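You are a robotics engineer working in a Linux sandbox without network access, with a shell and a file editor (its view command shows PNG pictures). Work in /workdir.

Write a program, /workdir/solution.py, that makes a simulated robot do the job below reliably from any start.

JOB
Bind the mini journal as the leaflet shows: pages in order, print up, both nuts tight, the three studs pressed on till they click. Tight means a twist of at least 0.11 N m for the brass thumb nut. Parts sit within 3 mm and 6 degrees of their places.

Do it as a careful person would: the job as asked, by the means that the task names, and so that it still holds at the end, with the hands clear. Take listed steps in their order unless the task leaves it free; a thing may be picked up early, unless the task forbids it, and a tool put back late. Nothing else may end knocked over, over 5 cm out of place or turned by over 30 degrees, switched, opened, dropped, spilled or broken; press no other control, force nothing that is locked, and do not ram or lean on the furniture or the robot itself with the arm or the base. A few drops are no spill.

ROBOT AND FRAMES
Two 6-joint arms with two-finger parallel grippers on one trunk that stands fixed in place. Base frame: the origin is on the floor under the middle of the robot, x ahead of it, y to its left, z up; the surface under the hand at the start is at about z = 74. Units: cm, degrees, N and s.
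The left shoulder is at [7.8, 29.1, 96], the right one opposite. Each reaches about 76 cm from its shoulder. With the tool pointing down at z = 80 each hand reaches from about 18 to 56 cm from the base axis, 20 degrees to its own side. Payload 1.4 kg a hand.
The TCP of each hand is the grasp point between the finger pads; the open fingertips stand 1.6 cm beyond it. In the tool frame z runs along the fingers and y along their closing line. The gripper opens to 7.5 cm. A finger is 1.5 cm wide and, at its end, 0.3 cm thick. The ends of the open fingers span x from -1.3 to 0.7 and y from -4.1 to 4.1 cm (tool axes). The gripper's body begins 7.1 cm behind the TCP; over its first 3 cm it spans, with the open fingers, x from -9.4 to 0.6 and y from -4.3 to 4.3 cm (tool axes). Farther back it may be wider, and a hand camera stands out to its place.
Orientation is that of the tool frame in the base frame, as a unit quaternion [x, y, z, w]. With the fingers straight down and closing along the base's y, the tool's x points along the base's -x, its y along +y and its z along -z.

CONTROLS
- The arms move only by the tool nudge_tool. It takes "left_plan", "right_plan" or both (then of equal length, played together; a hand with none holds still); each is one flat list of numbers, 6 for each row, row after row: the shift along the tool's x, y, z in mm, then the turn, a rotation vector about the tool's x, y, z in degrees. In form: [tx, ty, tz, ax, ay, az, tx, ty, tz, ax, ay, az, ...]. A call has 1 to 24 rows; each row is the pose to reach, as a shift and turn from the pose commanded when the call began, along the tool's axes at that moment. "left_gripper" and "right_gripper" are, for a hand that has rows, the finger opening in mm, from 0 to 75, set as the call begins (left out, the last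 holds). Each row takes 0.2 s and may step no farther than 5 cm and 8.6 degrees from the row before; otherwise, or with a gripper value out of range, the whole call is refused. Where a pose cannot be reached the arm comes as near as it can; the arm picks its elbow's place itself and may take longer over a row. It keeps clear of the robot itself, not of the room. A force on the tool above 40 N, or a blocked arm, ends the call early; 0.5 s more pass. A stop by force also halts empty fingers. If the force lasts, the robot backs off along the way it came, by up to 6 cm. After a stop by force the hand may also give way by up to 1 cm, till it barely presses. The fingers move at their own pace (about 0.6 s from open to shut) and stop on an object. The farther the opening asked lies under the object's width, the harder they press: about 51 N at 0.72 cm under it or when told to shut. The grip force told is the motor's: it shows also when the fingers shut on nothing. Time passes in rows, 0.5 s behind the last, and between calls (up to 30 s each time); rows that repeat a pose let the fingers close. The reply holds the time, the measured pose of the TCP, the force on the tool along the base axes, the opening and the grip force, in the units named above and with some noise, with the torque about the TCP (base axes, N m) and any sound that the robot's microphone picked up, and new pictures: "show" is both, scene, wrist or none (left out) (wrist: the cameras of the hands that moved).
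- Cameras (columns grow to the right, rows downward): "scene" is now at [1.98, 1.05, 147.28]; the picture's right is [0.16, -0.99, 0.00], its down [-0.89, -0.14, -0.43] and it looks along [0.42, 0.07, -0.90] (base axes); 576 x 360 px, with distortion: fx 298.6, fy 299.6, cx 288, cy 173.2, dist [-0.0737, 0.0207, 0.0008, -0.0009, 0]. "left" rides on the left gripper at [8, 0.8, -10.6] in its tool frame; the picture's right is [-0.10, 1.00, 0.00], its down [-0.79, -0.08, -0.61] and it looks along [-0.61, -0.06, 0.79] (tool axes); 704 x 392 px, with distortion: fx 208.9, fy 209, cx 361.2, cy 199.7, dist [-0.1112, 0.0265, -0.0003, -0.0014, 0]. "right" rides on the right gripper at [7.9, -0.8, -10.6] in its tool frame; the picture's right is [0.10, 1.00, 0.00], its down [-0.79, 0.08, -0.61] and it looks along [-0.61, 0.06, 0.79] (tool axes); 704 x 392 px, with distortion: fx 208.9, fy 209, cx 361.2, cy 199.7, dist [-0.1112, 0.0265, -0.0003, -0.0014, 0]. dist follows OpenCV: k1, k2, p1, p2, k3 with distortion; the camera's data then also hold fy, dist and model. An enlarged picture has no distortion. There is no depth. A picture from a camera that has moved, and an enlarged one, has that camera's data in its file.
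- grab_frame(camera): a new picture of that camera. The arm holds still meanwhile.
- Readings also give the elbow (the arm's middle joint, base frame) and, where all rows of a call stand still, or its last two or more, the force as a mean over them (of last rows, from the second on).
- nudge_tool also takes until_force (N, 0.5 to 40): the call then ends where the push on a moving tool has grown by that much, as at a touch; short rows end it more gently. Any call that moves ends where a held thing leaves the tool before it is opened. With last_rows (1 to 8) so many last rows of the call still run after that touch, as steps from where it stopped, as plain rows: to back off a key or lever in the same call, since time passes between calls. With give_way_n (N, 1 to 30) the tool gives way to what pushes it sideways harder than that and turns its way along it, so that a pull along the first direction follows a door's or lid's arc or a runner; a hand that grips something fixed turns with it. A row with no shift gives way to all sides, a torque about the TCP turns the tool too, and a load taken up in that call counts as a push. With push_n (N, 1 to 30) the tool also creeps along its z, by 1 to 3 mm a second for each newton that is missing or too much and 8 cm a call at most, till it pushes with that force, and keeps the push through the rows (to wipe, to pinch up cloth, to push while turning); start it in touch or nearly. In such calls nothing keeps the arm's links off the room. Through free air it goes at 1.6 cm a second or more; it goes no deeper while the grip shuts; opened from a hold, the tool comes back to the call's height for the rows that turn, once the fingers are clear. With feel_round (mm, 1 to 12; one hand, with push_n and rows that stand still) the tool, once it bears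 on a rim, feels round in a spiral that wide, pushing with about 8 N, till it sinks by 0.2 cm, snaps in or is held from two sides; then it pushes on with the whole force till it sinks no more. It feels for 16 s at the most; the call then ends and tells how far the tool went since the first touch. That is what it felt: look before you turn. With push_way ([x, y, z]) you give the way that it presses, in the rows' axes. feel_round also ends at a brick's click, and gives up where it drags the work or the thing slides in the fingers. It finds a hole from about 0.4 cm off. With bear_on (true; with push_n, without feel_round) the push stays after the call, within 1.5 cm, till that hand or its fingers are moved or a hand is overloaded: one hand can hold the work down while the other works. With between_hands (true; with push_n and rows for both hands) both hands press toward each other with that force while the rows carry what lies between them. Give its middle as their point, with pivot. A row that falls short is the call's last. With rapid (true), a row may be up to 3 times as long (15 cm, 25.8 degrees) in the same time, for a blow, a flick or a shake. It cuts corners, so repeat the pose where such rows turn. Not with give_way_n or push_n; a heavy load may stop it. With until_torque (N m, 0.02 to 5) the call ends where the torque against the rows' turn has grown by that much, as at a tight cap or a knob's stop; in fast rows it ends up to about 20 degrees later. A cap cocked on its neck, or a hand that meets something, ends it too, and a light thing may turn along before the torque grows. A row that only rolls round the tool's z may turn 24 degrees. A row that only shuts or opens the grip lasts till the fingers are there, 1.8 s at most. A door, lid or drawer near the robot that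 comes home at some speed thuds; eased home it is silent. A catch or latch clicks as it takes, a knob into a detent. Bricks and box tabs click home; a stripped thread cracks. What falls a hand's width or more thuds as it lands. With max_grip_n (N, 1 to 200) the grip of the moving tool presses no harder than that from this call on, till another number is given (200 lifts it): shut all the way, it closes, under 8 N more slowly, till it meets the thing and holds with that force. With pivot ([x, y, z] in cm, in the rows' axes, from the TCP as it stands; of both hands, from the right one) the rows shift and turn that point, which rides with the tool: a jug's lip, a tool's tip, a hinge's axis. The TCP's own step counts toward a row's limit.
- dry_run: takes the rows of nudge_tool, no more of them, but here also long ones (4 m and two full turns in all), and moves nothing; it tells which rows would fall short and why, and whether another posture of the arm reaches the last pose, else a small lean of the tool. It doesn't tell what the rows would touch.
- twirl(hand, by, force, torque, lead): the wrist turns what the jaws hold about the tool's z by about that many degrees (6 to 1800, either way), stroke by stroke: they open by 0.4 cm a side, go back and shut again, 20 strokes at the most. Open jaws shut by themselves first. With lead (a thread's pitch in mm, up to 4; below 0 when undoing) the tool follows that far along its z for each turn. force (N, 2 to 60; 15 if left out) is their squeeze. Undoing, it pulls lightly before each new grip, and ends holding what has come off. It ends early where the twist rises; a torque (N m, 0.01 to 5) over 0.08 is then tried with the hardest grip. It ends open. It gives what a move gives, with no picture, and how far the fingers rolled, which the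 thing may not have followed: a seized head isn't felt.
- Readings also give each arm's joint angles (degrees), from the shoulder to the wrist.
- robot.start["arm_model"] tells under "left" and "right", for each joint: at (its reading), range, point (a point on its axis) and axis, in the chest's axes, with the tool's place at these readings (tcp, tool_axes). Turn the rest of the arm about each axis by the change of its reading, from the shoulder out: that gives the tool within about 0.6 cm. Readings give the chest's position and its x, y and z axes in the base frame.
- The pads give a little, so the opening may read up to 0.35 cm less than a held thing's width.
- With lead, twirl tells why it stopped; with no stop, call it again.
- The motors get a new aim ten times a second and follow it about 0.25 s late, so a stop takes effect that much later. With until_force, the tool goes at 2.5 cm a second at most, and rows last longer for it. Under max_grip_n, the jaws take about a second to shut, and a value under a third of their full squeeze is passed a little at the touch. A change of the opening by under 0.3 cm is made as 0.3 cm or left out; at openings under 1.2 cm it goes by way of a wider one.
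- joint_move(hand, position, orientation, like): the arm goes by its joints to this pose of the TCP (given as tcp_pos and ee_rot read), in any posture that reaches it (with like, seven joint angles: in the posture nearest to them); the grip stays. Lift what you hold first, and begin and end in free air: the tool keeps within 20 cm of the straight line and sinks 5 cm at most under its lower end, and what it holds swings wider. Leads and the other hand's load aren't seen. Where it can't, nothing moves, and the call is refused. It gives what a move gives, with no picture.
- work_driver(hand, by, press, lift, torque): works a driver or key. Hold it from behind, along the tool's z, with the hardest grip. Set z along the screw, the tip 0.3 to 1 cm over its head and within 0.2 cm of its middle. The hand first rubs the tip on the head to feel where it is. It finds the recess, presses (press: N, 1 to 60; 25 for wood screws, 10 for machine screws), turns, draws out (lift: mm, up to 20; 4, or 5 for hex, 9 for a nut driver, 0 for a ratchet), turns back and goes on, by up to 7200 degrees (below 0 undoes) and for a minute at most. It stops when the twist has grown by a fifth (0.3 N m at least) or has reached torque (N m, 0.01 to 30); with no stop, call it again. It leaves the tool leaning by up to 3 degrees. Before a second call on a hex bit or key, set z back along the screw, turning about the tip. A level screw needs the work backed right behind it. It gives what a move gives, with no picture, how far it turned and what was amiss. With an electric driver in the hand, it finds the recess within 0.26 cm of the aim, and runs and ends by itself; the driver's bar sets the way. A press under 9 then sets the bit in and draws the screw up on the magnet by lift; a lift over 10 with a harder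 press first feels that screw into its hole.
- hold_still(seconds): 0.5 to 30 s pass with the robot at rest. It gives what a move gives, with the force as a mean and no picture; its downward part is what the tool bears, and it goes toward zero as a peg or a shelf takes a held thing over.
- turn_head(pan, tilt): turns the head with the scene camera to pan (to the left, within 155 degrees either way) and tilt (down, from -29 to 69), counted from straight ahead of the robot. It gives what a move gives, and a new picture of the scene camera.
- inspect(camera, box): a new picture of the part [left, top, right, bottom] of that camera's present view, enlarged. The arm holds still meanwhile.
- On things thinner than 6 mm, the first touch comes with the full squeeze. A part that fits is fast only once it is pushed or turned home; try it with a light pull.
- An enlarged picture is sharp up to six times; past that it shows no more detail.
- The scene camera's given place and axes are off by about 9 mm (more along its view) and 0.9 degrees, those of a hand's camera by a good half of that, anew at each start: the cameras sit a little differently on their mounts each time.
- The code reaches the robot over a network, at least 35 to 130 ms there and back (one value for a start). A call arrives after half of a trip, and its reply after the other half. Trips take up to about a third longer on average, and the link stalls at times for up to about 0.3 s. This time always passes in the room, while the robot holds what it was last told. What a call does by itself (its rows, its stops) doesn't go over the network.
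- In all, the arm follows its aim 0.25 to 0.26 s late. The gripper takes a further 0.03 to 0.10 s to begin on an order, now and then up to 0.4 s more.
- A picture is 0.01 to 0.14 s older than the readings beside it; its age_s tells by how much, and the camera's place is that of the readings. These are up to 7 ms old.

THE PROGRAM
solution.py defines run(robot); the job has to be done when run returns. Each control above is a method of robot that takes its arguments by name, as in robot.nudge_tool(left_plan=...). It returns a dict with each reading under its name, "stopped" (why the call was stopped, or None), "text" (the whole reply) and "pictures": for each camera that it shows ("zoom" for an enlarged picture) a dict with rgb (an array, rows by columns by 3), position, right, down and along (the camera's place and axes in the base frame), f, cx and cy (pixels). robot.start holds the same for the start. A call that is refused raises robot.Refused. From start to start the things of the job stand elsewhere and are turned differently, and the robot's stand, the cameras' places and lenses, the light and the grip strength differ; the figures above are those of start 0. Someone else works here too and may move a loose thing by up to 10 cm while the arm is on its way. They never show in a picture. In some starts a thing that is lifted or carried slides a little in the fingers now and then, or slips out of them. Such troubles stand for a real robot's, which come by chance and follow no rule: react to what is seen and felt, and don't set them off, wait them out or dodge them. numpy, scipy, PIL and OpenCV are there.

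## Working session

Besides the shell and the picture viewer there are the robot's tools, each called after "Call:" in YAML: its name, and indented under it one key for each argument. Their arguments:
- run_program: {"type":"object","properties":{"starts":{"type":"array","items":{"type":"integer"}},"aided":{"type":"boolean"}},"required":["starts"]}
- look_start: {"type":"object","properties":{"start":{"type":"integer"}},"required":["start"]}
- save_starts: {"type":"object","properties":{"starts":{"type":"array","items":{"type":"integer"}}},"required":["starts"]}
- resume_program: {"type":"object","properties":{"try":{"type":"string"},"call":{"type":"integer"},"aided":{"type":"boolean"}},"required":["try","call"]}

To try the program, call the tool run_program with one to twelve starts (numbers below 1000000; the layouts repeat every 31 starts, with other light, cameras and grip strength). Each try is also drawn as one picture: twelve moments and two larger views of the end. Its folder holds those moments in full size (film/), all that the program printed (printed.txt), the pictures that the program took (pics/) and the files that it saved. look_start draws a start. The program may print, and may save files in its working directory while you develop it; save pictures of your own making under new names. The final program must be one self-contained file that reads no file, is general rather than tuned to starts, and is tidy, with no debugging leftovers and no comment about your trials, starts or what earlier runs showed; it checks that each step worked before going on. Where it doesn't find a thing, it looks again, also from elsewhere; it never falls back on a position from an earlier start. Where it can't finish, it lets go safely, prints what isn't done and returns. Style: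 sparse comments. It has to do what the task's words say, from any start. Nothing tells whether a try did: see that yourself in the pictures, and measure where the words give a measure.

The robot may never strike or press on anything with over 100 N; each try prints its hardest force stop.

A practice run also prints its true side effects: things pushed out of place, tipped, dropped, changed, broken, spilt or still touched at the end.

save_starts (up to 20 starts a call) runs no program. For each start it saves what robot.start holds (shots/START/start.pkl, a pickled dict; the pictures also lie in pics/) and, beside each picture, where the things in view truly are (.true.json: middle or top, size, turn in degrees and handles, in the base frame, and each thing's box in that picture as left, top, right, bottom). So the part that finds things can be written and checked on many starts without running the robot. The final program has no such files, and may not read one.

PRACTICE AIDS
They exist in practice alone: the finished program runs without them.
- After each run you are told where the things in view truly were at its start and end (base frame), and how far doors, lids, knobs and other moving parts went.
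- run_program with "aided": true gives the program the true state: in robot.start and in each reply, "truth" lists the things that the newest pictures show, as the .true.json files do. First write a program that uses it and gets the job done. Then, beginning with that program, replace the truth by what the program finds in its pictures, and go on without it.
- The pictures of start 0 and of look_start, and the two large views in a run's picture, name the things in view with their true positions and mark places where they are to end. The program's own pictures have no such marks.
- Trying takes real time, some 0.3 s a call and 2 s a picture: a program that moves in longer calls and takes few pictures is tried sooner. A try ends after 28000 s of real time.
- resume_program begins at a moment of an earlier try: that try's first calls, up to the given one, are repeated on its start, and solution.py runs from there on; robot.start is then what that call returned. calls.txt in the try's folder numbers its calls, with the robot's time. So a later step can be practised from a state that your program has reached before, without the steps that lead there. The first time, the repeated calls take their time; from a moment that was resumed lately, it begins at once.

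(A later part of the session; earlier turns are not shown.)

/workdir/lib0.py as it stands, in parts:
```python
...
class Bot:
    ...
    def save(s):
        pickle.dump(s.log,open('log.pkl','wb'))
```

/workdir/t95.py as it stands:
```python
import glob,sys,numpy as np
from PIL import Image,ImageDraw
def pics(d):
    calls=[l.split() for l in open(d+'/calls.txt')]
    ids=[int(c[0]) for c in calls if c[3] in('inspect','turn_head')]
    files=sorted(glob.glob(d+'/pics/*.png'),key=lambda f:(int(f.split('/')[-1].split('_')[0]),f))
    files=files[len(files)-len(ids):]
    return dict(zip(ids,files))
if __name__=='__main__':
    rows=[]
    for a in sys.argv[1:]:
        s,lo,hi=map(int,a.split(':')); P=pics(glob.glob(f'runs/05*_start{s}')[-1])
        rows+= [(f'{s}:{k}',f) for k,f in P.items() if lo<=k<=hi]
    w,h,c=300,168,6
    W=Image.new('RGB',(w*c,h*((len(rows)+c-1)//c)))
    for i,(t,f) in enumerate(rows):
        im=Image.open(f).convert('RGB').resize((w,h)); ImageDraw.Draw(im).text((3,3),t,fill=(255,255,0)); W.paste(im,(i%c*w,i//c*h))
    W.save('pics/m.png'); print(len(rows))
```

View /workdir/pics/m_a.png

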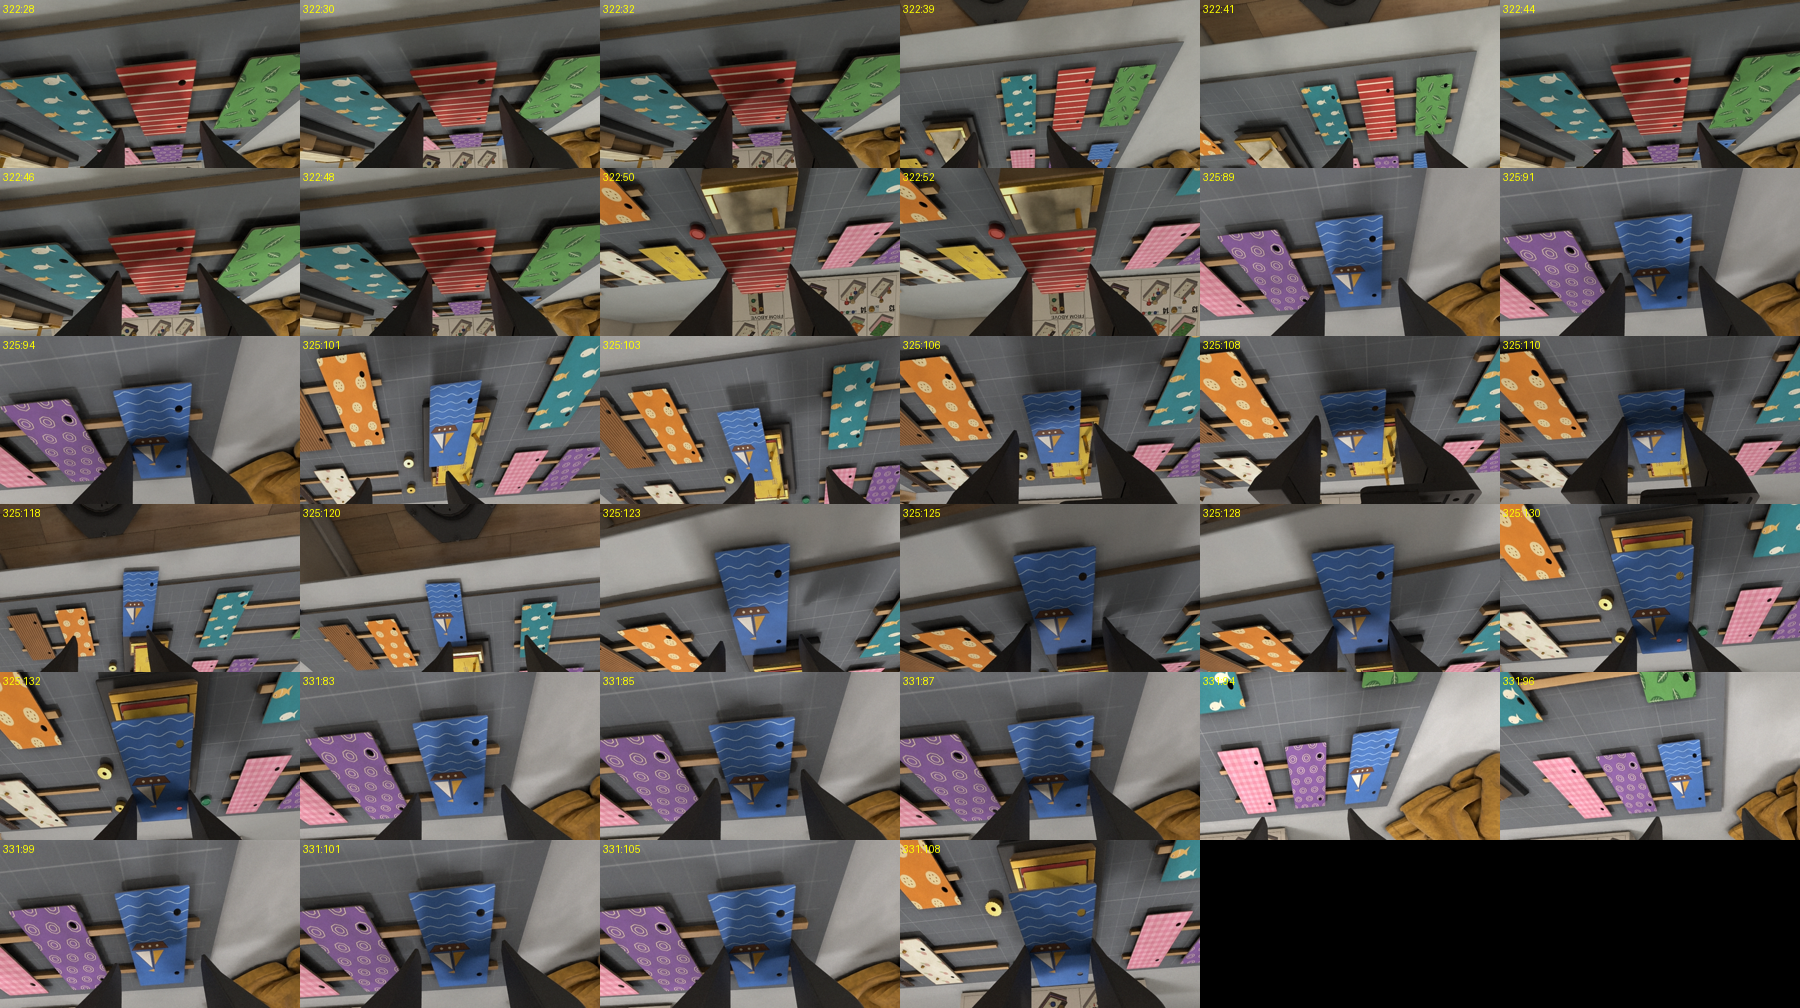

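```bash
cd /workdir; sed -n 1454,2121p solution.py
```

```text
def rail_stops(bench, sheet):
    """Free places on the rails, the nearest to the jig first."""
    spots = lattice(*np.outer([-1, 1], sheet.shell[-1, :2] + [0.6, 2.2]), 0.5)[2]
    spots, others = at_level(spots, 0.2), bench.others(sheet)
    places = [frame([x, side * y, RAIL_Z + sheet.thickness]) for y in np.arange(10.5 + sheet.width / 2, 35 - sheet.width / 2, 1.5)
              for x in (-7.5, 7.5) for side in (-1, 1)]
    return [T for T in places if (ground(carry(T, sheet.shell * [0.5, 1, 1])) == RAIL_Z).all()
            and max(other.top_at(carry(T, spots)).max() for other in others) == 0]


def lying_under(bench, sheet):
    """The loose sheets that it lies on."""
    points = carry(sheet.T, sheet.underside)
    return [other for other in bench.others(sheet) if isinstance(other, Sheet) and other not in bench.done
            and (np.abs(other.top_at(points) - points[:, 2]) < 0.12).mean() > 0.3]


def sheet_grip(bench, sheet, source, target):
    """The cost, hand and grip of the easiest way to carry a sheet. Leaning and a stretched arm cost precision."""
    best, others = (np.inf, None, None), bench.others(sheet)
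    fingers = finger_points(*sheet.width + np.array([-0.2, 0.9, 1.9]))
    for lean, shift in itertools.product([*range(0, 50, 5), -10, -20], (0, -1.5, 1.5, -2.5, 2.5)):
        cost = abs(lean) / 10 + shift ** 2 / 3
        if cost >= best[0]:
            continue
        room = headroom(carry(source @ pinch(lean, 0, -sheet.thickness, shift), fingers), others)
        grip = pinch(lean, 0, -sheet.thickness - np.clip(room, 0, 0.3), shift)
        for hand in bench.hands if room > -0.13 else ():
            bend = hand.elbow(target @ grip)
            total = cost + easing(bend) + 2 * (room < 0.4) + 20 * max(-room - 0.04, 0)
            if bend > 25 and total < best[0] and headroom(carry(source @ grip, hand.body), others) > 0.3:
                if all(hand.elbow(raised(T @ grip, up)) > 26 for T, up in ((source, 0), (source, 4), (target, 3))):
                    best = total, hand, grip
    return best


def sheet_route(bench, sheet, seat):
    """The hand, if any, the grip and, where the sheet is better taken anew on the way, a stop on the rails."""
    cost, hand, grip = sheet_grip(bench, sheet, sheet.T, seat)
    cost += 20 * bool(lying_under(bench, sheet))
    best, stops = (cost - 0.6, hand, grip, None), rail_stops(bench, sheet) if cost > 2.7 else []
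    for stop in stops[::1 + 2 * (len(stops) // 20)]:
        onward = sheet_grip(bench, sheet, stop, seat)[0]
        if onward < best[0]:
            cost, hand, grip = sheet_grip(bench, sheet, sheet.T, stop)
            if onward + 0.1 * cost < best[0]:
                best = onward + 0.1 * cost, hand, grip, stop
    return best[1:]


def overlook_sheet(bench, sheet):
    """Looks from two sides for a sheet that fell or was moved."""
    place, views = np.r_[sheet.T[:2, 3], RAIL_Z], []
    sheet.T, sheet.astray, sheet.refuted = None, False, (*sheet.refuted, place)
    bench.use(bench.nearest_hand(place))
    for side in (-6, 6):
        bench.cross(bench.vantage(place + [0, side, 13]), opening=7.5)
        views.append(bench.hand.look(place + circle(11, 0, 8)))
    sheet.T, sheet.refuted = sheet.size_up(views, place, bench.others(sheet)), ()


def see_lying(bench, sheet):
    """Measures the sheet's pose. Gives how far it is from where it was thought to be."""
    before, sheet.astray = sheet.T, True
    views = bench.see(sheet, before)
    T = sheet.find(views, before, [0.5, 0.5, 0.3, 3, 3, 4], [1.2, 1.2, 0.6, 5, 5, 8])
    flat = frame(T[:3, 3], turn([0, 0, heading(T[:3, 0])]))
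    room = headroom(carry(flat, sheet.underside), bench.others(sheet), margin=0)
    flat[:3, 3] = views[0].on_level(views[0].project(T[:3, 3]), T[2, 3] - room)
    flat, sureness = sheet.fit(views, flat, [0.4, 0.4, 0.02, 0.1, 0.1, 3])
    if abs(room) < 1.4 and tilt(T) < 10 and sureness > sheet.sure - (0.25 if abs(room) < 0.35 and tilt(T) < 3.5 else 0.14):
        T = flat
    sheet.T, sheet.astray = T, False
    return norm(gap(T, before) * [1, 1, 4, 0.2, 0.2, 0.1])


def take_sheet(bench, sheet, grip):
    """Pinches the sheet by its long edges, unless it doesn't lie as planned.

    Where it lies flush on something, the fingertips feel for that or, if that is a loose sheet, stay just above it.
    Beside the posts it is drawn clear of their ledges.
    """
    hand, flush = bench.hand, lowest(grip) > -sheet.thickness - 0.1
    bench.cross(raised(sheet.T @ grip, 2.5), opening=sheet.width + 1.9)
    hand.sync()
    if see_lying(bench, sheet) > 1:
        return False
    hand.go(raised(sheet.T @ grip, 0.3 if flush else 0.1), pace=1.5)
    if see_lying(bench, sheet) > 1:
        return False
    if not flush:
        hand.settle(sheet.T @ grip, np.diag(1 / np.array([0.5, 0.25, 0.12, 1.2, 2, 1.5])))
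    elif lying_under(bench, sheet):
        goal = raised(sheet.T @ grip, sheet.spare - sheet.thickness - lowest(grip))
        hand.settle(goal, np.diag(1 / np.array([0.6, 0.4, 0.04, 0.5, 3, 2.5])), 16)
        sheet.spare -= 0.05
    else:
        hand.settle(raised(sheet.T @ grip, 0.3), np.diag(1 / np.array([0.5, 0.25, 0.12, 0.5, 2, 1.5])))
        hand.lower(0.5)
    bench.grasp(sheet, sheet.width, 12)
    T = bench.watch([0.3, 0.3, 0.04, 0.25, 0.25, 2], [0.5, 0.3, 0.2, 2, 3, 3])
    if within(T[:3, 3], JIG_HALF) and carry(T, sheet.shell)[:, 1].max() < POST_Y:
        hand.go(moved(hand.pose, np.r_[0, -0.5, 0.2, 0, 0, 0]), pace=0.7, slack=9)
    return True


def check_left_behind(bench, sheet, other):
    """Sees that the other, on which the sheet lay, has stayed. If not, it came along and lies under it again."""
    bench.cross(bench.vantage(other.T[:3, 3] + 7 * UP), opening=7.5)
    try:
        see_lying(bench, other)
    except Trouble:
        other.T = frame([*sheet.T[:2, 3], RAIL_Z + other.thickness], turn([0, 0, heading(sheet.T[:3, 0])]))
        sheet.T, sheet.spare, other.astray = raised(other.T, sheet.thickness), sheet.spare + 0.11, False


def way_in(sheet, T):
    """The points by which a sheet comes from the jig's near end to above T, clear of the posts."""
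    x, y = T[:2, 3]
    if not within(T[:3, 3], [12, 9]):
        return [(LANE_X, np.clip(y, -9.5, 9.5), LOW), (x, y, LOW)]
    lane = min(y, POST_Y - 0.6 - sheet.width / 2) if abs(y) < 3 else y
    return [(LANE_X, lane, HIGH), (x, lane, HIGH), (x, y, HIGH)]


def carry_sheet(bench, goal):
    """Takes the sheet to above goal, low and over the jig only lengthwise: a slip then leaves it print up."""
    hand, start = bench.hand, bench.hand.pose @ bench.hold
    out, home = way_in(bench.load, start)[::-1], way_in(bench.load, goal)
    points = [out[0], home[-1]] if out[-1] == home[0] and out[0][2] == LOW else out + home
    poses = [frame(point, (goal if i else start)[:3, :3]) @ inv(bench.hold) for i, point in enumerate(points)]
    poses = [raised(T, hand.trunk_lift(T)) for T in poses]
    kept = [T for T in poses[1:-1] if hand.elbow(T)]
    if len(kept) == len(poses) - 2:
        hand.go(*poses, slack=1.5)
    else:
        bench.cross(poses[-1])


def thread_sheet(bench, sheet, seat):
    """Puts the sheet's holes over the posts and lowers it onto the stack."""
    hand, level = bench.hand, seat[2, 3] - sheet.thickness
    entry, aside = raised(seat, POST_Z - 0.1 - level), np.zeros(3)
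    for dither in DITHER:
        bench.line_up(frame(aside + dither) @ entry, sheet.holes, [0.08, 0.08, 0.22], 0.55)
        hand.lower(min((hand.pose @ bench.hold)[2, 3] - entry[2, 3] + 0.45, lowest(hand.pose) - level - 0.1))
        off = carry(bench.watch(hidden=0.25), sheet.holes) - carry(entry, sheet.holes)
        if off[:, 2].max() < -0.15 and norm(off[:, :2], axis=1).max() < 0.28:
            break
        aside = np.clip(aside - 0.4 * off.mean(0), -ASIDE, ASIDE)
        hand.go(raised(hand.pose, 1.3), pace=0.7)
        bench.watch([0.06, 0.04, 0.08, 0.5, 0.8, 0.5])
    else:
        raise Trouble(f"the {sheet.name} doesn't go onto the posts")
    drop = min(lowest(hand.pose), (hand.pose @ bench.hold)[2, 3] - sheet.thickness) - level - 0.15
    hand.go(moved(hand.pose, np.r_[-off.mean(0)[:2], -drop, 0, 0, 0]), pace=0.5, learn=False)
    bench.let_go(seat)


def rub(bench, point, level, ways):
    """Lays the shut fingertips on point, not under level, and draws them along the ways. Gives how high they end."""
    bench.closed_tips(point)
    hand = bench.hand
    hand.lower(lowest(hand.pose) - level + 0.15)
    start = hand.aim
    shares = np.linspace(0, 1, 5)[1:, None]
    steps = np.vstack([a + shares * (b - a) for a, b in zip(np.vstack([0 * UP, ways]), np.array(ways, float))])
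    hand.send([moved(start, np.r_[step, 0, 0, 0]) for step in steps], give_way_n=30)
    if not np.any(ways[-1]):
        hand.lower(lowest(hand.pose) - level + 0.15)
    height = lowest(hand.pose) - level
    hand.go(raised(hand.pose, 4), slack=9, opening=7)
    return height


def rub_down(bench, sheet, seat):
    """Frees a sheet that hangs on the posts' ledges. Tells whether it was felt to lie on the stack."""
    ways = [(-0.6, -0.6, 0), (0.6, 0.6, 0), (-0.6, 0.6, 0), (0.6, -0.6, 0), (0, 0, 0)]
    return rub(bench, carry(sheet.T, sheet.holes.mean(0)), seat[2, 3], ways) < 0.12


def draw_out(bench, sheet):
    """Draws a sheet that can't be pinched down its slope or, where it lies flat, toward the near rails."""
    normal, middle = sheet.T[:3, 2], sheet.T[:3, 3]
    way = unit(normal * normal[2] - UP) if tilt(sheet.T) > 8 else unit(([-7.5, 18 * np.sign(middle[1]), 0] - middle) * [1, 1, 0])
    point = middle - 0.25 * sheet.width * way
    rub(bench, point, point[2] - 0.15, [2.0 * way])


def on_posts(sheet, seat):
    holes = carry(sheet.T, sheet.holes)
    return norm((holes - carry(seat, sheet.holes))[:, :2], axis=1).max() < 0.28 and holes[:, 2].max() < POST_Z + 0.35


def see_laid(bench, sheet, seat):
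    """How far above its seat the sheet is seen on the posts."""
    views, sheet.astray = bench.see(sheet, seat), True
    sheet.T = sheet.find(views, seat, [0.1, 0.1, 0.03, 0.3, 0.3, 1], [0.04, 0.04, 0.7, 6, 6, 0.6])
    sheet.astray = not on_posts(sheet, seat) or sheet.sure < 0.6
    bench.measure_posts(views[0])
    return np.inf if sheet.astray else carry(sheet.T, sheet.holes)[:, 2].max() - seat[2, 3]


def bind_sheet(bench, sheet):
    """One move toward binding the sheet. Tells whether it now lies on the stack."""
    seat = bench.board @ frame([0, POST_Y - sheet.holes[0, 1], bench.level(bench.sheets.index(sheet) + 1)])
    looked = sheet.astray
    if looked:
        overlook_sheet(bench, sheet)
    if on_posts(sheet, seat):
        felt = rub_down(bench, sheet, seat)
        bound = see_laid(bench, sheet, seat) < (1.0 if seat[2, 3] > LEDGE_Z - 0.15 else 0.3) and felt
    else:
        hand, grip, stop = sheet_route(bench, sheet, seat)
        if hand is None:
            if looked:
                draw_out(bench, sheet)
            sheet.astray = True
            return False
        bench.use(hand)
        under = lying_under(bench, sheet)
        if not take_sheet(bench, sheet, grip):
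            return False
        carry_sheet(bench, seat if stop is None else stop)
        if stop is not None:
            bench.set_down(stop @ inv(bench.hold))
            for other in under:
                check_left_behind(bench, sheet, other)
            return False
        thread_sheet(bench, sheet, seat)
        bound = see_laid(bench, sheet, seat) < 0.2 and seat[2, 3] < LEDGE_Z - 0.15
    if bound:
        sheet.T = seat
    return bound


LEANS = [*range(-35, 50, 5), 47, 49, 51]
LEVEL, BANKED = [(lean, 0) for lean in LEANS], [*itertools.product(range(43, 62, 3), (15, -15, 25, -25, 35, -35))]
STEP, TIGHT = 7.5, 0.2
Grip = collections.namedtuple("Grip", "cost hand lean yaw bank goal width extra")


def size_up(bench, part):
    """Sees how the part lies. Unless that was clear and still holds, the view from before counts too."""
    before, part.T = part.T, None
    views = bench.see(part, before)
    if part.view is not None and part.certain:
        with contextlib.suppress(Trouble):
            part.T = part.find(views, before, [0.2, 0.2, 0.02, 0.3, 0.3, 0.3])
            return
    elif part.view is not None:
        views.insert(0, part.view)
    known, part.view = part.view is not None, None
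    try:
        part.T, part.view = part.size_up(views, before[:3, 3], bench.others(part)), views[-1]
    except Trouble:
        part.refuted += () if known else (before[:3, 3],)
        raise


def lookout(hand, place, others):
    """The steepest pose that the reach allows for a look at place."""
    for back, lean, swing in itertools.product((0, 3, -3, 6, 9), sorted(range(-35, 50, 5), key=abs), (0, 40, -40, 80, -80)):
        goal = frame(place) @ pinch(lean, hand.bearing(place) + swing, 7, -back)
        if 25 < hand.elbow(goal) < 143 and hand.sees(goal, place) and past_journal(carry(goal, hand.mount[:3, 3]), place):
            if headroom(carry(goal, np.vstack([hand.body, finger_points(5)])), others, margin=1.3) > 0:
                return goal


def overlook(bench, part):
    place = part.T[:3, 3]
    for hand in sorted(bench.hands, key=lambda hand: hand is not bench.nearest_hand(place)):
        goal = lookout(hand, place, bench.others(part))
        if goal is not None:
            bench.use(hand)
            bench.cross(goal, opening=5)
            return size_up(bench, part)
    part.refuted, part.T = (*part.refuted, place), None
    raise Trouble(f"the {part.name} is out of reach")


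def pinches(part, others, stances):
    """The ways to pinch the part that leave the gripper room, without a hand yet: across it or, on its side, by its ends."""
    ends = np.vstack([circle(r * part.radius, 0, 12) for r in (0.45, 0.7)])
    if abs(part.T[2, 2]) > 0.95:
        kinds, lows = [(yaw, 0, part.width, part.waist, 1) for yaw in range(0, 360, 10)], (-0.25, 0, 0.25)
    else:
        axis, lows = heading(part.T[:3, 2]), (-0.25, -0.5, 0, 0.25)
        kinds = [(axis + yaw + skew, skew, part.width, part.waist, 1) for yaw in (0, 180) for skew in (0, 8, -8)]
        kinds += [(axis + yaw + skew, skew, part.height, ends, 2.5) for yaw in (90, 270) for skew in (0, 10, -10) if abs(part.T[2, 2]) < 0.25]
    options = list(itertools.product(lows, (0, 0.3, -0.3, 0.55, -0.55, -0.8, -1.1, -1.4)))
    for (yaw, skew, width, contact, worth), (lean, bank) in itertools.product(kinds, stances):
        if bank and abs((yaw + 180) % 360 - 180) > 60:
            continue
        goals = np.array([frame(part.T[:3, 3]) @ pinch(lean, yaw, *option, bank) for option in options])
        held = np.minimum([worth * on_pads(carry(inv(goal) @ part.T, contact)) for goal in goals], 1)
        goals, held, grips = goals[held > 0.1], held[held > 0.1], []
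        for extra in (1.6, 1.0) if len(goals) else ():
            points = np.vstack([carry(goal, finger_points(width - 0.2, width + extra)) for goal in goals])
            tight, easy = ((points[:, 2] - surface(points, others, margin=m)).reshape(len(goals), -1).min(1) for m in (0.03, 0.3))
< truncated lines 301-345 >
...6, -10, -7.5, -2, 2) for y in np.arange(-35, 36, 3.5)]
    spots = [p for p in spots if headroom(p + np.vstack([circle(r, 0, 16) for r in (0.8, 1.6, 2.2)]), others) > 0.5]
    reach = lambda hand, p: abs(norm(hand.shoulder[:2] - p[:2]) - 35)
    spots = sorted(spots, key=lambda p: reach(hand, p) + reach(lead or hand, p))[:35]
    demands = [()] if lead else [(-35, 45), (-25, 45), (-15, 45), (45,)]
    for leans, p, swing in itertools.product(demands, spots, (0, 30, -30, 60, -60, 90, -90)):
        yaw = hand.bearing(p) + swing
        goals = [frame(p) @ pinch(a, yaw, -0.4 + abs(b) / 40, 0, b) for a, b in [(lean, bank), *((other, 0) for other in leans)]]
        if all(hand.elbow(T) > 30 and hand.elbow(raised(T, 4)) > 20 and headroom(carry(T, hand.body), others, margin=1.5) > 0.35
               and headroom(carry(T, finger_points(3.6)), others, margin=0.5) > 0 for T in goals):
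            if lead is None or lead.elbow(frame(p) @ pinch(25, lead.bearing(p), 0)) > 45:
                return goals[0]


def part_route(bench, part, seats):
    """A grip, and the pose at which to set the part down again if it can't go straight to its seat.

    Setting it down with another lean than it was taken with tips it over; it then settles on an end or on its side.
    """
    (lead, _), (onward, _, _) = min(seats.items(), key=lambda way: way[1][0])
    routes, stops, grips = [], {}, part_grips(bench, part, LEVEL)
    if min((grip.cost for grip in grips), default=np.inf) > 4:
        grips += part_grips(bench, part, BANKED)
    for grip in grips:
        if tilt(part.T) < 10 and not grip.bank and (grip.hand, grip.lean) in seats and abs(lowest(grip.goal) - part.T[2, 3] + 0.15) < 0.2:
            routes.append((grip.cost + seats[grip.hand, grip.lean][0] - onward - 2, grip, None, 0))
        for lean in LEANS:
            tipped = tilt(pinch(lean, grip.yaw, 0, 0, grip.bank / 2) @ inv(grip.goal) @ part.T)
            for left, rest, slack in ((0, 0, 22 + 25 * (1.4 - part.height)), (1, 90, 12), (2, 180, 15)):
                if abs(tipped - rest) <= slack:
                    routes.append((grip.cost + 6 * left + 2 * abs(tipped - rest) / slack + (abs(grip.lean) + abs(lean)) / 60, grip, lean, left))
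    for _, grip, lean, left in sorted(routes, key=lambda route: route[0]):
        key = grip.hand, lean, None if left else lead, grip.bank / 2
        if lean is not None and key not in stops:
            stops[key] = landing(bench, *key)
        if lean is None or stops[key] is not None:
            return grip, stops.get(key)
    raise Trouble(f"there is no way to take the {part.name}")


def take_part(bench, part, grip):
    """Pinches the part, unless it doesn't lie as planned. The grip may lift it, so it is set back to be measured."""
    hand, planned = bench.hand, part.T
    about, part.failed = frame(-planned[:3, 3]) @ grip.goal, (*part.failed, grip)
    bench.cross(raised(grip.goal, 2.5), opening=grip.width + grip.extra)
    hand.sync()
    size_up(bench, part)
    if norm(part.T[:3, 3] - planned[:3, 3]) > 0.6 or part.T[:3, 2] @ planned[:3, 2] < 0.94:
        return False
    hand.go(raised(frame(part.T[:3, 3]) @ about, 0.1), pace=1.2)
    T, part.view = part.T, None
    with contextlib.suppress(Trouble):
        views = bench.see(part, T)
        sag = 0.02 + 0.3 / (2 + bench.support)
        T = part.find(views, T, [0.15, 0.15, sag, 0.3, 0.3, 0.3], [0.5, 0.5, sag, 1, 1, 1], hidden=0.2)
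    part.T, goal = frame(T[:3, 3], turn([0, 0, grip.yaw])) if tilt(T) < 10 else T, frame(T[:3, 3]) @ about
    hand.settle(goal, np.diag(1 / np.array([0.17, 0.17, 0.1, 2, 2, 4])), 8)
    if norm(gap(goal, hand.pose)[:3]) > 0.35:
        raise Trouble(f"the fingers can't get at the {part.name}")
    height = hand.pose[2, 3]
    bench.grasp(part, grip.width, 45)
    hand.lower(max(hand.pose[2, 3] - height, 0) + 0.35)
    bench.watch([0.15, 0.15, 0.03, 1, 1, 1], [0.4, 0.4, 0.05 + abs(grip.bank) / 200, *[3 + abs(grip.bank) / 3] * 3], level=T[2, 3])
    part.failed = ()
    return True


def fetch_part(bench, part, seat):
    """One move toward having the part upright in the hand. Once it is, gives its pose at seat and the fingers' room there."""
    if part.view is None:
        overlook(bench, part)
    seats = seat_ways(bench, part, seat)
    if not seats:
        raise Trouble(f"the place of the {part.name} is out of reach")
    grip, stop = part_route(bench, part, seats)
    bench.use(grip.hand)
    if take_part(bench, part, grip):
        if stop is None:
            _, yaw, extra = seats[grip.hand, grip.lean]
            return seat @ frame([0, 0, 0], turn([0, 0, yaw])), extra
        bench.set_down(stop)
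    return None, None


def press_home(hand, point):
    """Presses down at point, harder and harder till something snaps, and eases off again. Tells whether it snapped."""
    q, snaps = hand.q, hand.snaps
    for force in range(8, 33, 4):
        reply = hand.bear(q, point, [force - 2, force, force, force])
        if reply["stopped"] or hand.snaps > snaps:
            break
    hand.bear(q, point, [0.6 * force, 0.3 * force, 0, 0])
    return hand.snaps > snaps


def thread_part(bench, part, pin, top, seat, depth):
    """Lowers the held part that deep onto the pin whose tip is at height top, a stud till it snaps. Gives its seat as found.

    Where it is held up on the tip, that tells how far from the camera it truly sits.
    """
    hand, bottom = bench.hand, -part.height / 2 * UP
    bench.cross(raised(seat, top + 1.9 + part.height / 2 - seat[2, 3]) @ inv(bench.hold))
    bench.watch()
    expected = frame([*seat[:2, 3], top - pin.height / 2])
    found = pin.find([hand.picture(expected[:3, 3], 120)], expected, *([s, s, 0.01, 0.1, 0.1, 0.1] for s in (0.12, 0.3)))
    seat = frame([*found[:2, 3], seat[2, 3]], seat[:3, :3])
    entry, aside, snaps = raised(seat, top + part.height / 2 - seat[2, 3]), np.zeros(3), hand.snaps
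    for dither in DITHER:
        bench.line_up(frame(aside + dither) @ entry, bottom, [0.06, 0.06, 0.2], 0.35)
        hand.lower((hand.pose @ bench.hold)[2, 3] - entry[2, 3] + depth + 0.25)
        T = bench.watch()
        off, sight = carry(T, bottom) - carry(entry, bottom), bench.hold[:3, 3] - hand.mount[:3, 3]
        entered = off[2] < -depth and norm(off[:2]) < 0.25 and tilt(T) < 8
        if (hand.snaps > snaps or entered and press_home(hand, seat[:3, 3])) if pin is PEG else entered:
            return seat
        if abs(off[2]) < 0.3:
            bench.hold[:3, 3] -= 0.8 * off[2] * sight / (hand.pose[2, :3] @ sight)
        aside = np.clip(aside - 0.4 * off, -ASIDE, ASIDE)
        hand.go(raised(hand.pose, 0.5 - off[2]), pace=0.7)
    raise Trouble(f"the {part.name} doesn't go onto the {pin.name}")


def sits_on(bench, part, seat, play):
    """The part's height over its seat, seen upright on its pin there."""
    part.T = None
    T = part.find(bench.see(part, seat), raised(seat, play), [0.06, 0.06, play + 0.05, 1, 1, 0.1], [0.15, 0.15, 0.5, 8, 8, 0.1])
    if norm(T[:2, 3] - seat[:2, 3]) > 0.3 or tilt(T) > 10 or T[2, 3] > seat[2, 3] + 0.85:
        part.T = T
        raise Trouble(f"the {part.name} doesn't sit on its pin")
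    part.T = seat
    return T[2, 3] - seat[2, 3]


def stroke_plan(bench, seat):
    """The hand, and its poses about the nut's middle along the best clockwise stroke."""
    plans = []
    for hand, lean in itertools.product(bench.hands, (14, 20, 26, 32, 38)):
        yaws = hand.bearing(seat[:3, 3]) + STEP * np.arange(10, -11, -1)
        grips = [pinch(lean, yaw, -0.2, 0.3 * np.sin(np.radians(lean))) for yaw in yaws]
        bends = np.array([hand.elbow(frame(seat[:3, 3]) @ grip) for grip in grips])
        for least in (30, 45, 60):
            for fit, run in itertools.groupby(range(len(grips)), key=lambda i: bends[i] > least):
                run = list(run)
                if fit and len(run) > 5:
                    plans.append((lean / 12 + easing(least) + 30 / len(run), hand, [grips[i] for i in run]))
    if not plans:
        raise Trouble("the nut is out of reach")
    return min(plans, key=lambda plan: plan[0])[1:]


def twist(hand):
    """The clockwise torque that the hand bears about its fingertips."""
    force, moment = (np.array(hand.reply[hand.side + key]) for key in ("_contact_force", "_moment"))
    return moment[2] + np.cross(hand.pose[:3, 3] - carry(hand.pose, [0, 0, TIP]), force)[2] / 100


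def is_tight(twists):
    return min(twists[-2:]) > TIGHT / 2 and np.mean(twists[-2:]) > TIGHT


def stroke(hand, poses, twists):
    """Turns the held nut through the poses; from where it resists, in short steps. Adds the readings to twists."""
    if twists[-1] < TIGHT / 2:
        try:
            hand.go(*poses, slack=0.5, learn=False, until_torque=0.15)
            return twists.append(twist(hand))
        except Trouble:
            if "torque" not in str(hand.reply["stopped"]):
                raise
        poses = poses[np.argmin([norm(gap(T, hand.pose)[3:]) for T in poses]) + 1:]
    for first in range(0, len(poses), 2):
        hand.go(*poses[first:first + 2], slack=0.5, learn=False)
        twists.append(twist(hand))
        if is_tight(twists):
            break


def tighten(bench, nut, seat):
    """Turns the nut down stroke by stroke, till the twist is well above what is asked for."""
    hand, grips = stroke_plan(bench, seat)
    bench.use(hand)
    at, twists = frame(seat[:3, 3] + 0.5 * UP), [0.0]
    bench.cross(raised(at @ grips[0], 2), opening=nut.width + 1.3)
    hand.sync()
    sits_on(bench, nut, seat, 0.3)
    hand.go(at @ grips[0], pace=0.8)
    for count in range(int(9 * 360 / STEP / (len(grips) - 1))):
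        if count % 4 == 0:
            at[2, 3] = seat[2, 3] + np.clip(sits_on(bench, nut, seat, 0.3) - 0.05, 0, 0.5)
        hand.settle(at @ grips[0], np.diag(1 / np.array([0.18, 0.18, 0.2, 2, 2, 5])), 5)
        if not -0.6 < hand.grip(0, 200) - nut.width < 0.35:
            raise Trouble(f"the fingers missed the {nut.name}")
        start = inv(at @ grips[0]) @ hand.pose
        stroke(hand, [raised(at, -0.25) @ grip @ start for grip in grips[1:]], twists)
        hand.grip(nut.width + 1.3)
        if is_tight(twists):
            hand.go(raised(hand.pose, 3), slack=9)
            hand.sync()
            return sits_on(bench, nut, seat, 0) < 0.3
        hand.go(*[raised(at, 0.1) @ grip for grip in grips[-2::-1]], slack=0.5, learn=False)
    raise Trouble(f"the {nut.name} doesn't get tight")


def on_pin(part, seat):
    return part.T is not None and norm(part.T[:3, 3] - seat[:3, 3]) < 0.8 and tilt(part.T) < 10


def pinned(part, seat):
    """The seat, put right by where the part was found on it."""
    return frame([*part.T[:2, 3], seat[2, 3]]) if norm(part.T[:2, 3] - seat[:2, 3]) < 0.25 else seat


def screw_nut(bench, nut):
    """One move toward screwing the nut on. Tells whether it is now tight."""
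    x = (-POST_X, POST_X)[bench.nuts.index(nut)]
    seat = frame(carry(bench.board, [x, POST_Y, bench.level(len(bench.sheets)) + nut.height / 2]))
    if on_pin(nut, seat):
        return tighten(bench, nut, pinned(nut, seat))
    seat, extra = fetch_part(bench, nut, seat)
    if seat is not None:
        bench.let_go(thread_part(bench, nut, POST, POST_Z, seat, 0.25), extra)
    return False


def press_stud(bench, stud):
    """One move toward pressing the stud on. Tells whether it has clicked and is seen to sit home."""
    top = bench.level(len(bench.sheets) - 1)
    seat = frame(carry(bench.board, [POST_X * (bench.studs.index(stud) - 1), PEG_Y, top + stud.height / 2]))
    if stud.clicked and on_pin(stud, seat):
        seat = pinned(stud, seat)
        bench.closed_tips(carry(seat, stud.height / 2 * UP))
        bench.hand.lower(0.9)
        press_home(bench.hand, seat[:3, 3])
        bench.hand.go(raised(bench.hand.pose, 4), slack=9)
        bench.hand.grip(5)
    else:
        seat, extra = fetch_part(bench, stud, seat)
        if seat is None:
            return False
        seat, stud.clicked = thread_part(bench, stud, PEG, top + PEG.height, seat, 0.1), True
        bench.let_go(seat, extra)
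    return sits_on(bench, stud, seat, 0) < 0.15


def recover(bench):
    """Frees the hand after trouble, and sets down what it still holds."""
    hand, thing = bench.hand, bench.load
    if hand is None:
        return
    if thing is not None and hand.grip(0) < bench.span - 0.6:
        if isinstance(thing, Sheet):
            thing.T, thing.astray = hand.pose @ bench.hold, True
        thing = bench.load = None
    if thing is None and hand.width < 7:
        hand.grip(hand.width + 0.8)
    if hand.trunk_lift(hand.pose):
        hand.go(moved(hand.pose, np.r_[3.0, 0, 1, 0, 0, 0]), slack=9)
    hand.go(raised(hand.pose, 3), slack=9)
    hand.sync()
    if isinstance(thing, Sheet):
        stops = [T @ inv(bench.hold) for T in rail_stops(bench, thing)]
    else:
        stops = [] if thing is None else [landing(bench, hand, 180 - tilt(hand.pose), hand)]
    for stop in stops:
        if stop is not None and hand.elbow(stop) > 30:
            if isinstance(thing, Sheet):
                carry_sheet(bench, stop @ bench.hold)
            return bench.set_down(stop)
    if thing is not None:
        bench.set_down(bench.source)


def finish(bench, thing):
    """Works on a thing, move by move, till it is in its place. Tells whether it got there."""
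    step = bind_sheet if thing in bench.sheets else screw_nut if thing in bench.nuts else press_stud
    patience = 20
    while patience > 0:
        patience -= 1 if thing.T is not None else 3
        try:
            if bench.load is not None:
                recover(bench)
            if thing.T is None:
                bench.search(thing)
            if step(bench, thing):
                return True
        except (Trouble, ValueError, bench.robot.Refused) as trouble:
            bench.trouble = trouble
            with contextlib.suppress(Trouble):
                recover(bench)
    return False


def work(bench):
    for thing in bench.things:
        if thing not in bench.done:
            if finish(bench, thing):
                bench.done.append(thing)
            elif thing in bench.sheets:
                return


def wind_up(bench):
    """Lets go, takes the hands clear and tells what is left undone."""
    for _ in range(3):
        try:
            if bench.load is not None:
                recover(bench)
            bench.park()
            break
        except Trouble:
            with contextlib.suppress(Trouble):
                recover(bench)
    left = [thing.name for thing in bench.things if thing not in bench.done]
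    print(f"Not done: {', '.join(left)} ({bench.trouble})." if left else "The journal is bound.")


def run(robot):
    bench = Bench(robot)
    try:
        bench.prepare()
        work(bench)
    except (Trouble, robot.Refused) as trouble:
        bench.trouble = trouble
    wind_up(bench)
```

```bash
cd /workdir; python3 - <<'E'
import glob,re
m={'nudge_tool':'n','inspect':'i','joint_move':'J','turn_head':'H'}
for s0 in (323,326):
    d=glob.glob(f'runs/055_start{s0}')[0]
    s=''.join(m.get(l.split()[3],'?') for l in open(d+'/calls.txt'))
    print(s0,[x.start()+1 for x in re.finditer('Jniinin',s)])
E
python3 t95.py 323:668:706 326:690:790; cp pics/m.png pics/m_b.png
python3 - <<'E'
import glob,sys
sys.path.insert(0,'/workdir')
from t95 import pics
from PIL import Image,ImageDraw
W=Image.new('RGB',(5*380,4*240))
for i,s in enumerate(range(322,332)):
    d=glob.glob(f'/workdir/runs/05[56]_start{s}')[0]
    P=pics(d); f=P[max(P)]
    im=Image.open(f).convert('RGB').resize((380,240)); ImageDraw.Draw(im).text((3,3),str(s),fill=(255,255,0)); W.paste(im,(i%5*380,i//5*480))
    im=Image.open(sorted(glob.glob(d+'/film/*.png'))[-1]).convert('RGB').resize((380,240)); W.paste(im,(i%5*380,i//5*480+240))
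W.save('/workdir/pics/m_c.png')
E
```

```text
323 [694]
326 [772]
57
```

View /workdir/pics/m_b.png

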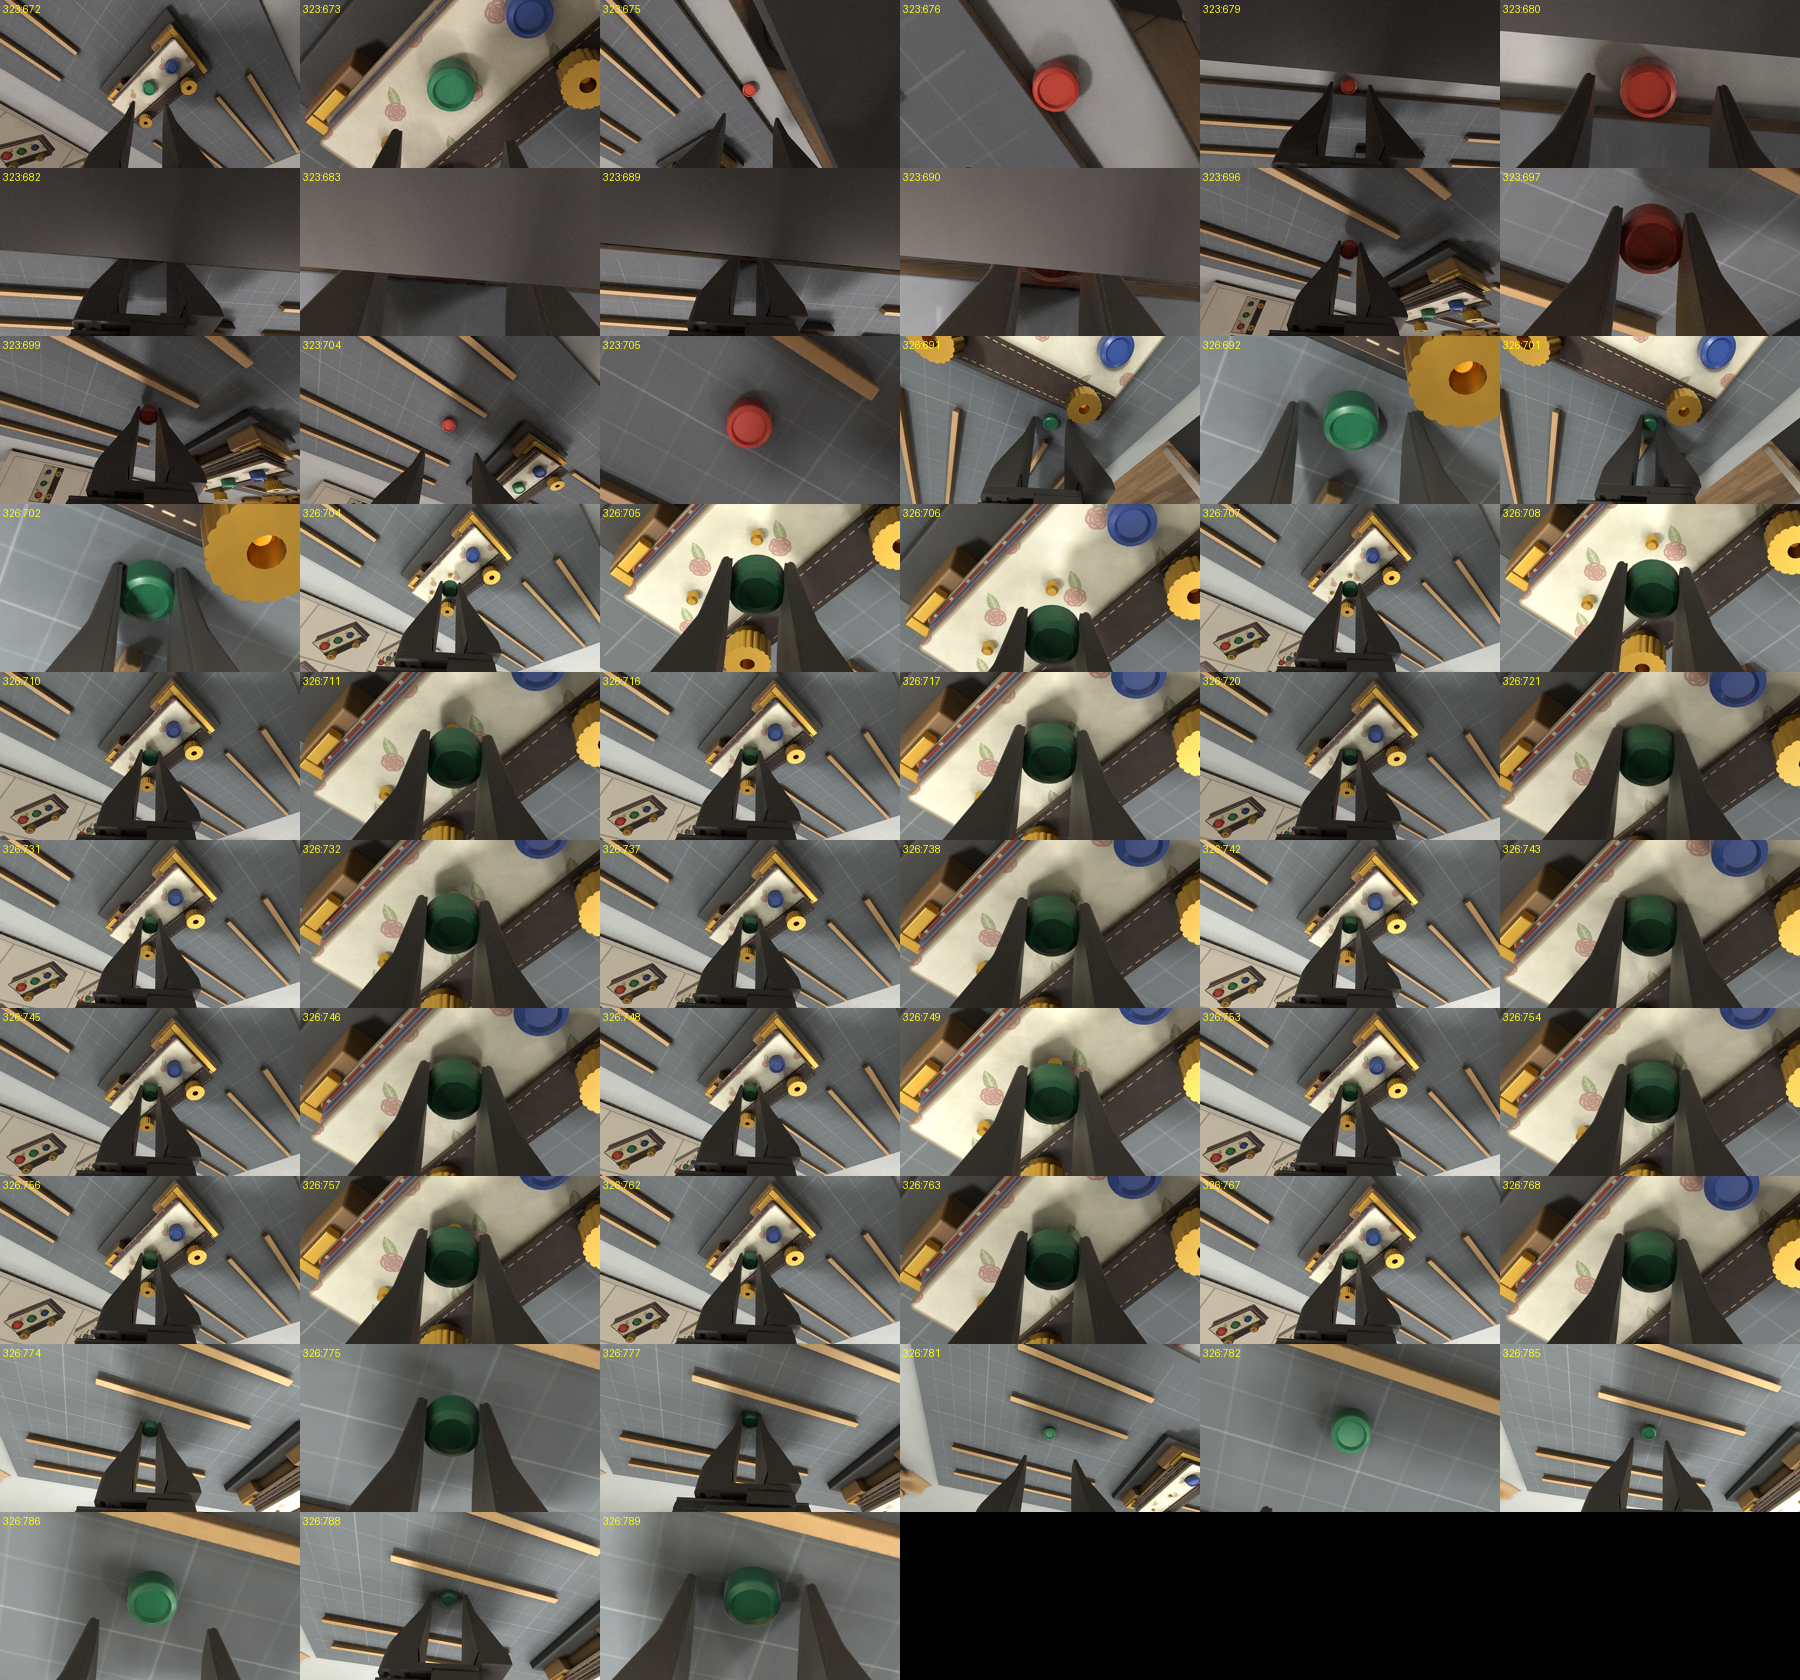

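View /workdir/pics/m_c.png

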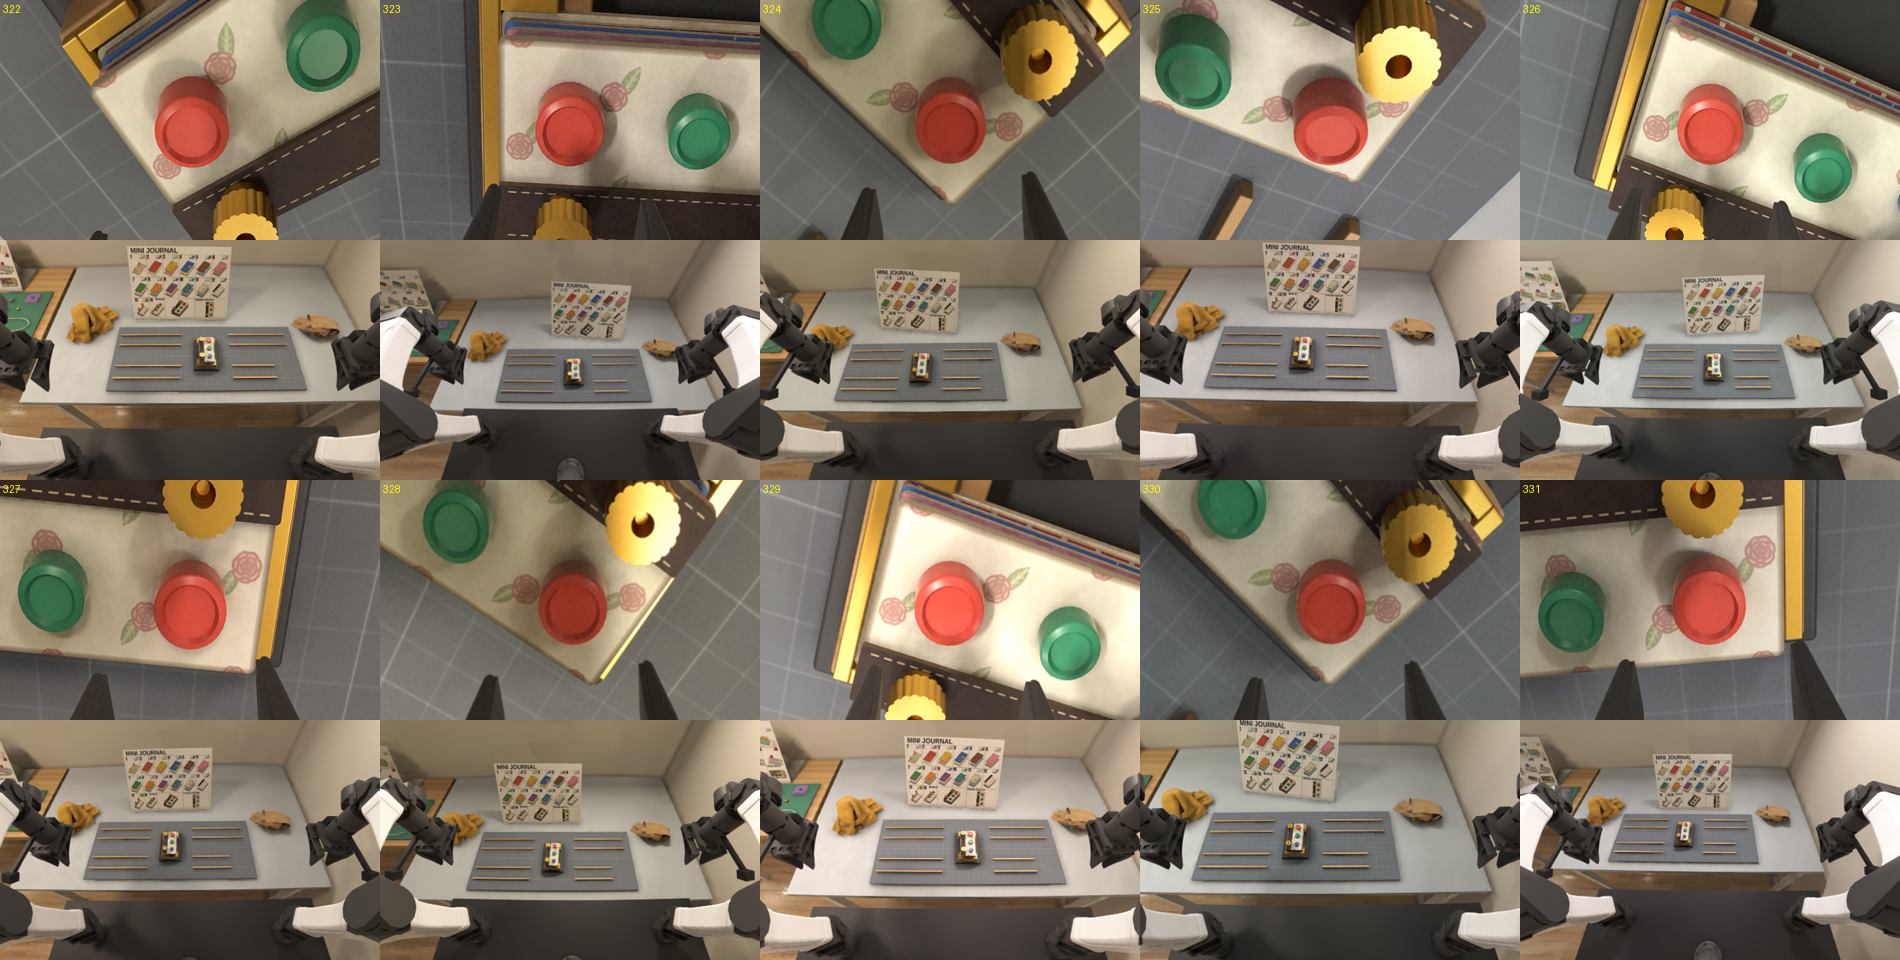

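```bash
cd /workdir; cmp solution.py runs/056_start331/solution.py && cmp solution.py runs/055_start322/solution.py && echo "solution.py is the tried version"; grep -n "open(\|pickle\|truth\|print(" solution.py; head -22 solution.py
```

```text
solution.py is the tried version
2111:    print(f"Not done: {', '.join(left)} ({bench.trouble})." if left else "The journal is bound.")
"""Binds the mini journal.

Lengths are in cm. The world frame is the cutting mat's: its origin lies under the middle of the
jig, x runs along the spine, y toward the spine. The mat's grid tells each camera where it is.
"""
import collections
import contextlib
import functools
import itertools

import cv2
import numpy as np
from scipy.spatial.transform import Rotation

TABLE_Z, MAT_Z, RAIL_Z, BOARD_Z, LEDGE_Z, POST_Z = 74.0, 74.9, 75.7, 78.14, 80.2, 81.1
MAT_HALF, JIG_HALF = np.array([15.0, 38.0]), np.array([7.0, 4.8])
GRID = 2.0
POST_X, POST_Y, PEG_Y = 3.6, 1.9, -1.0
TIP, REACH, PAD = 1.6, 1.76, 0.6
DOWN = np.diag([-1.0, 1.0, -1.0])
UP = np.array([0.0, 0.0, 1.0])
```

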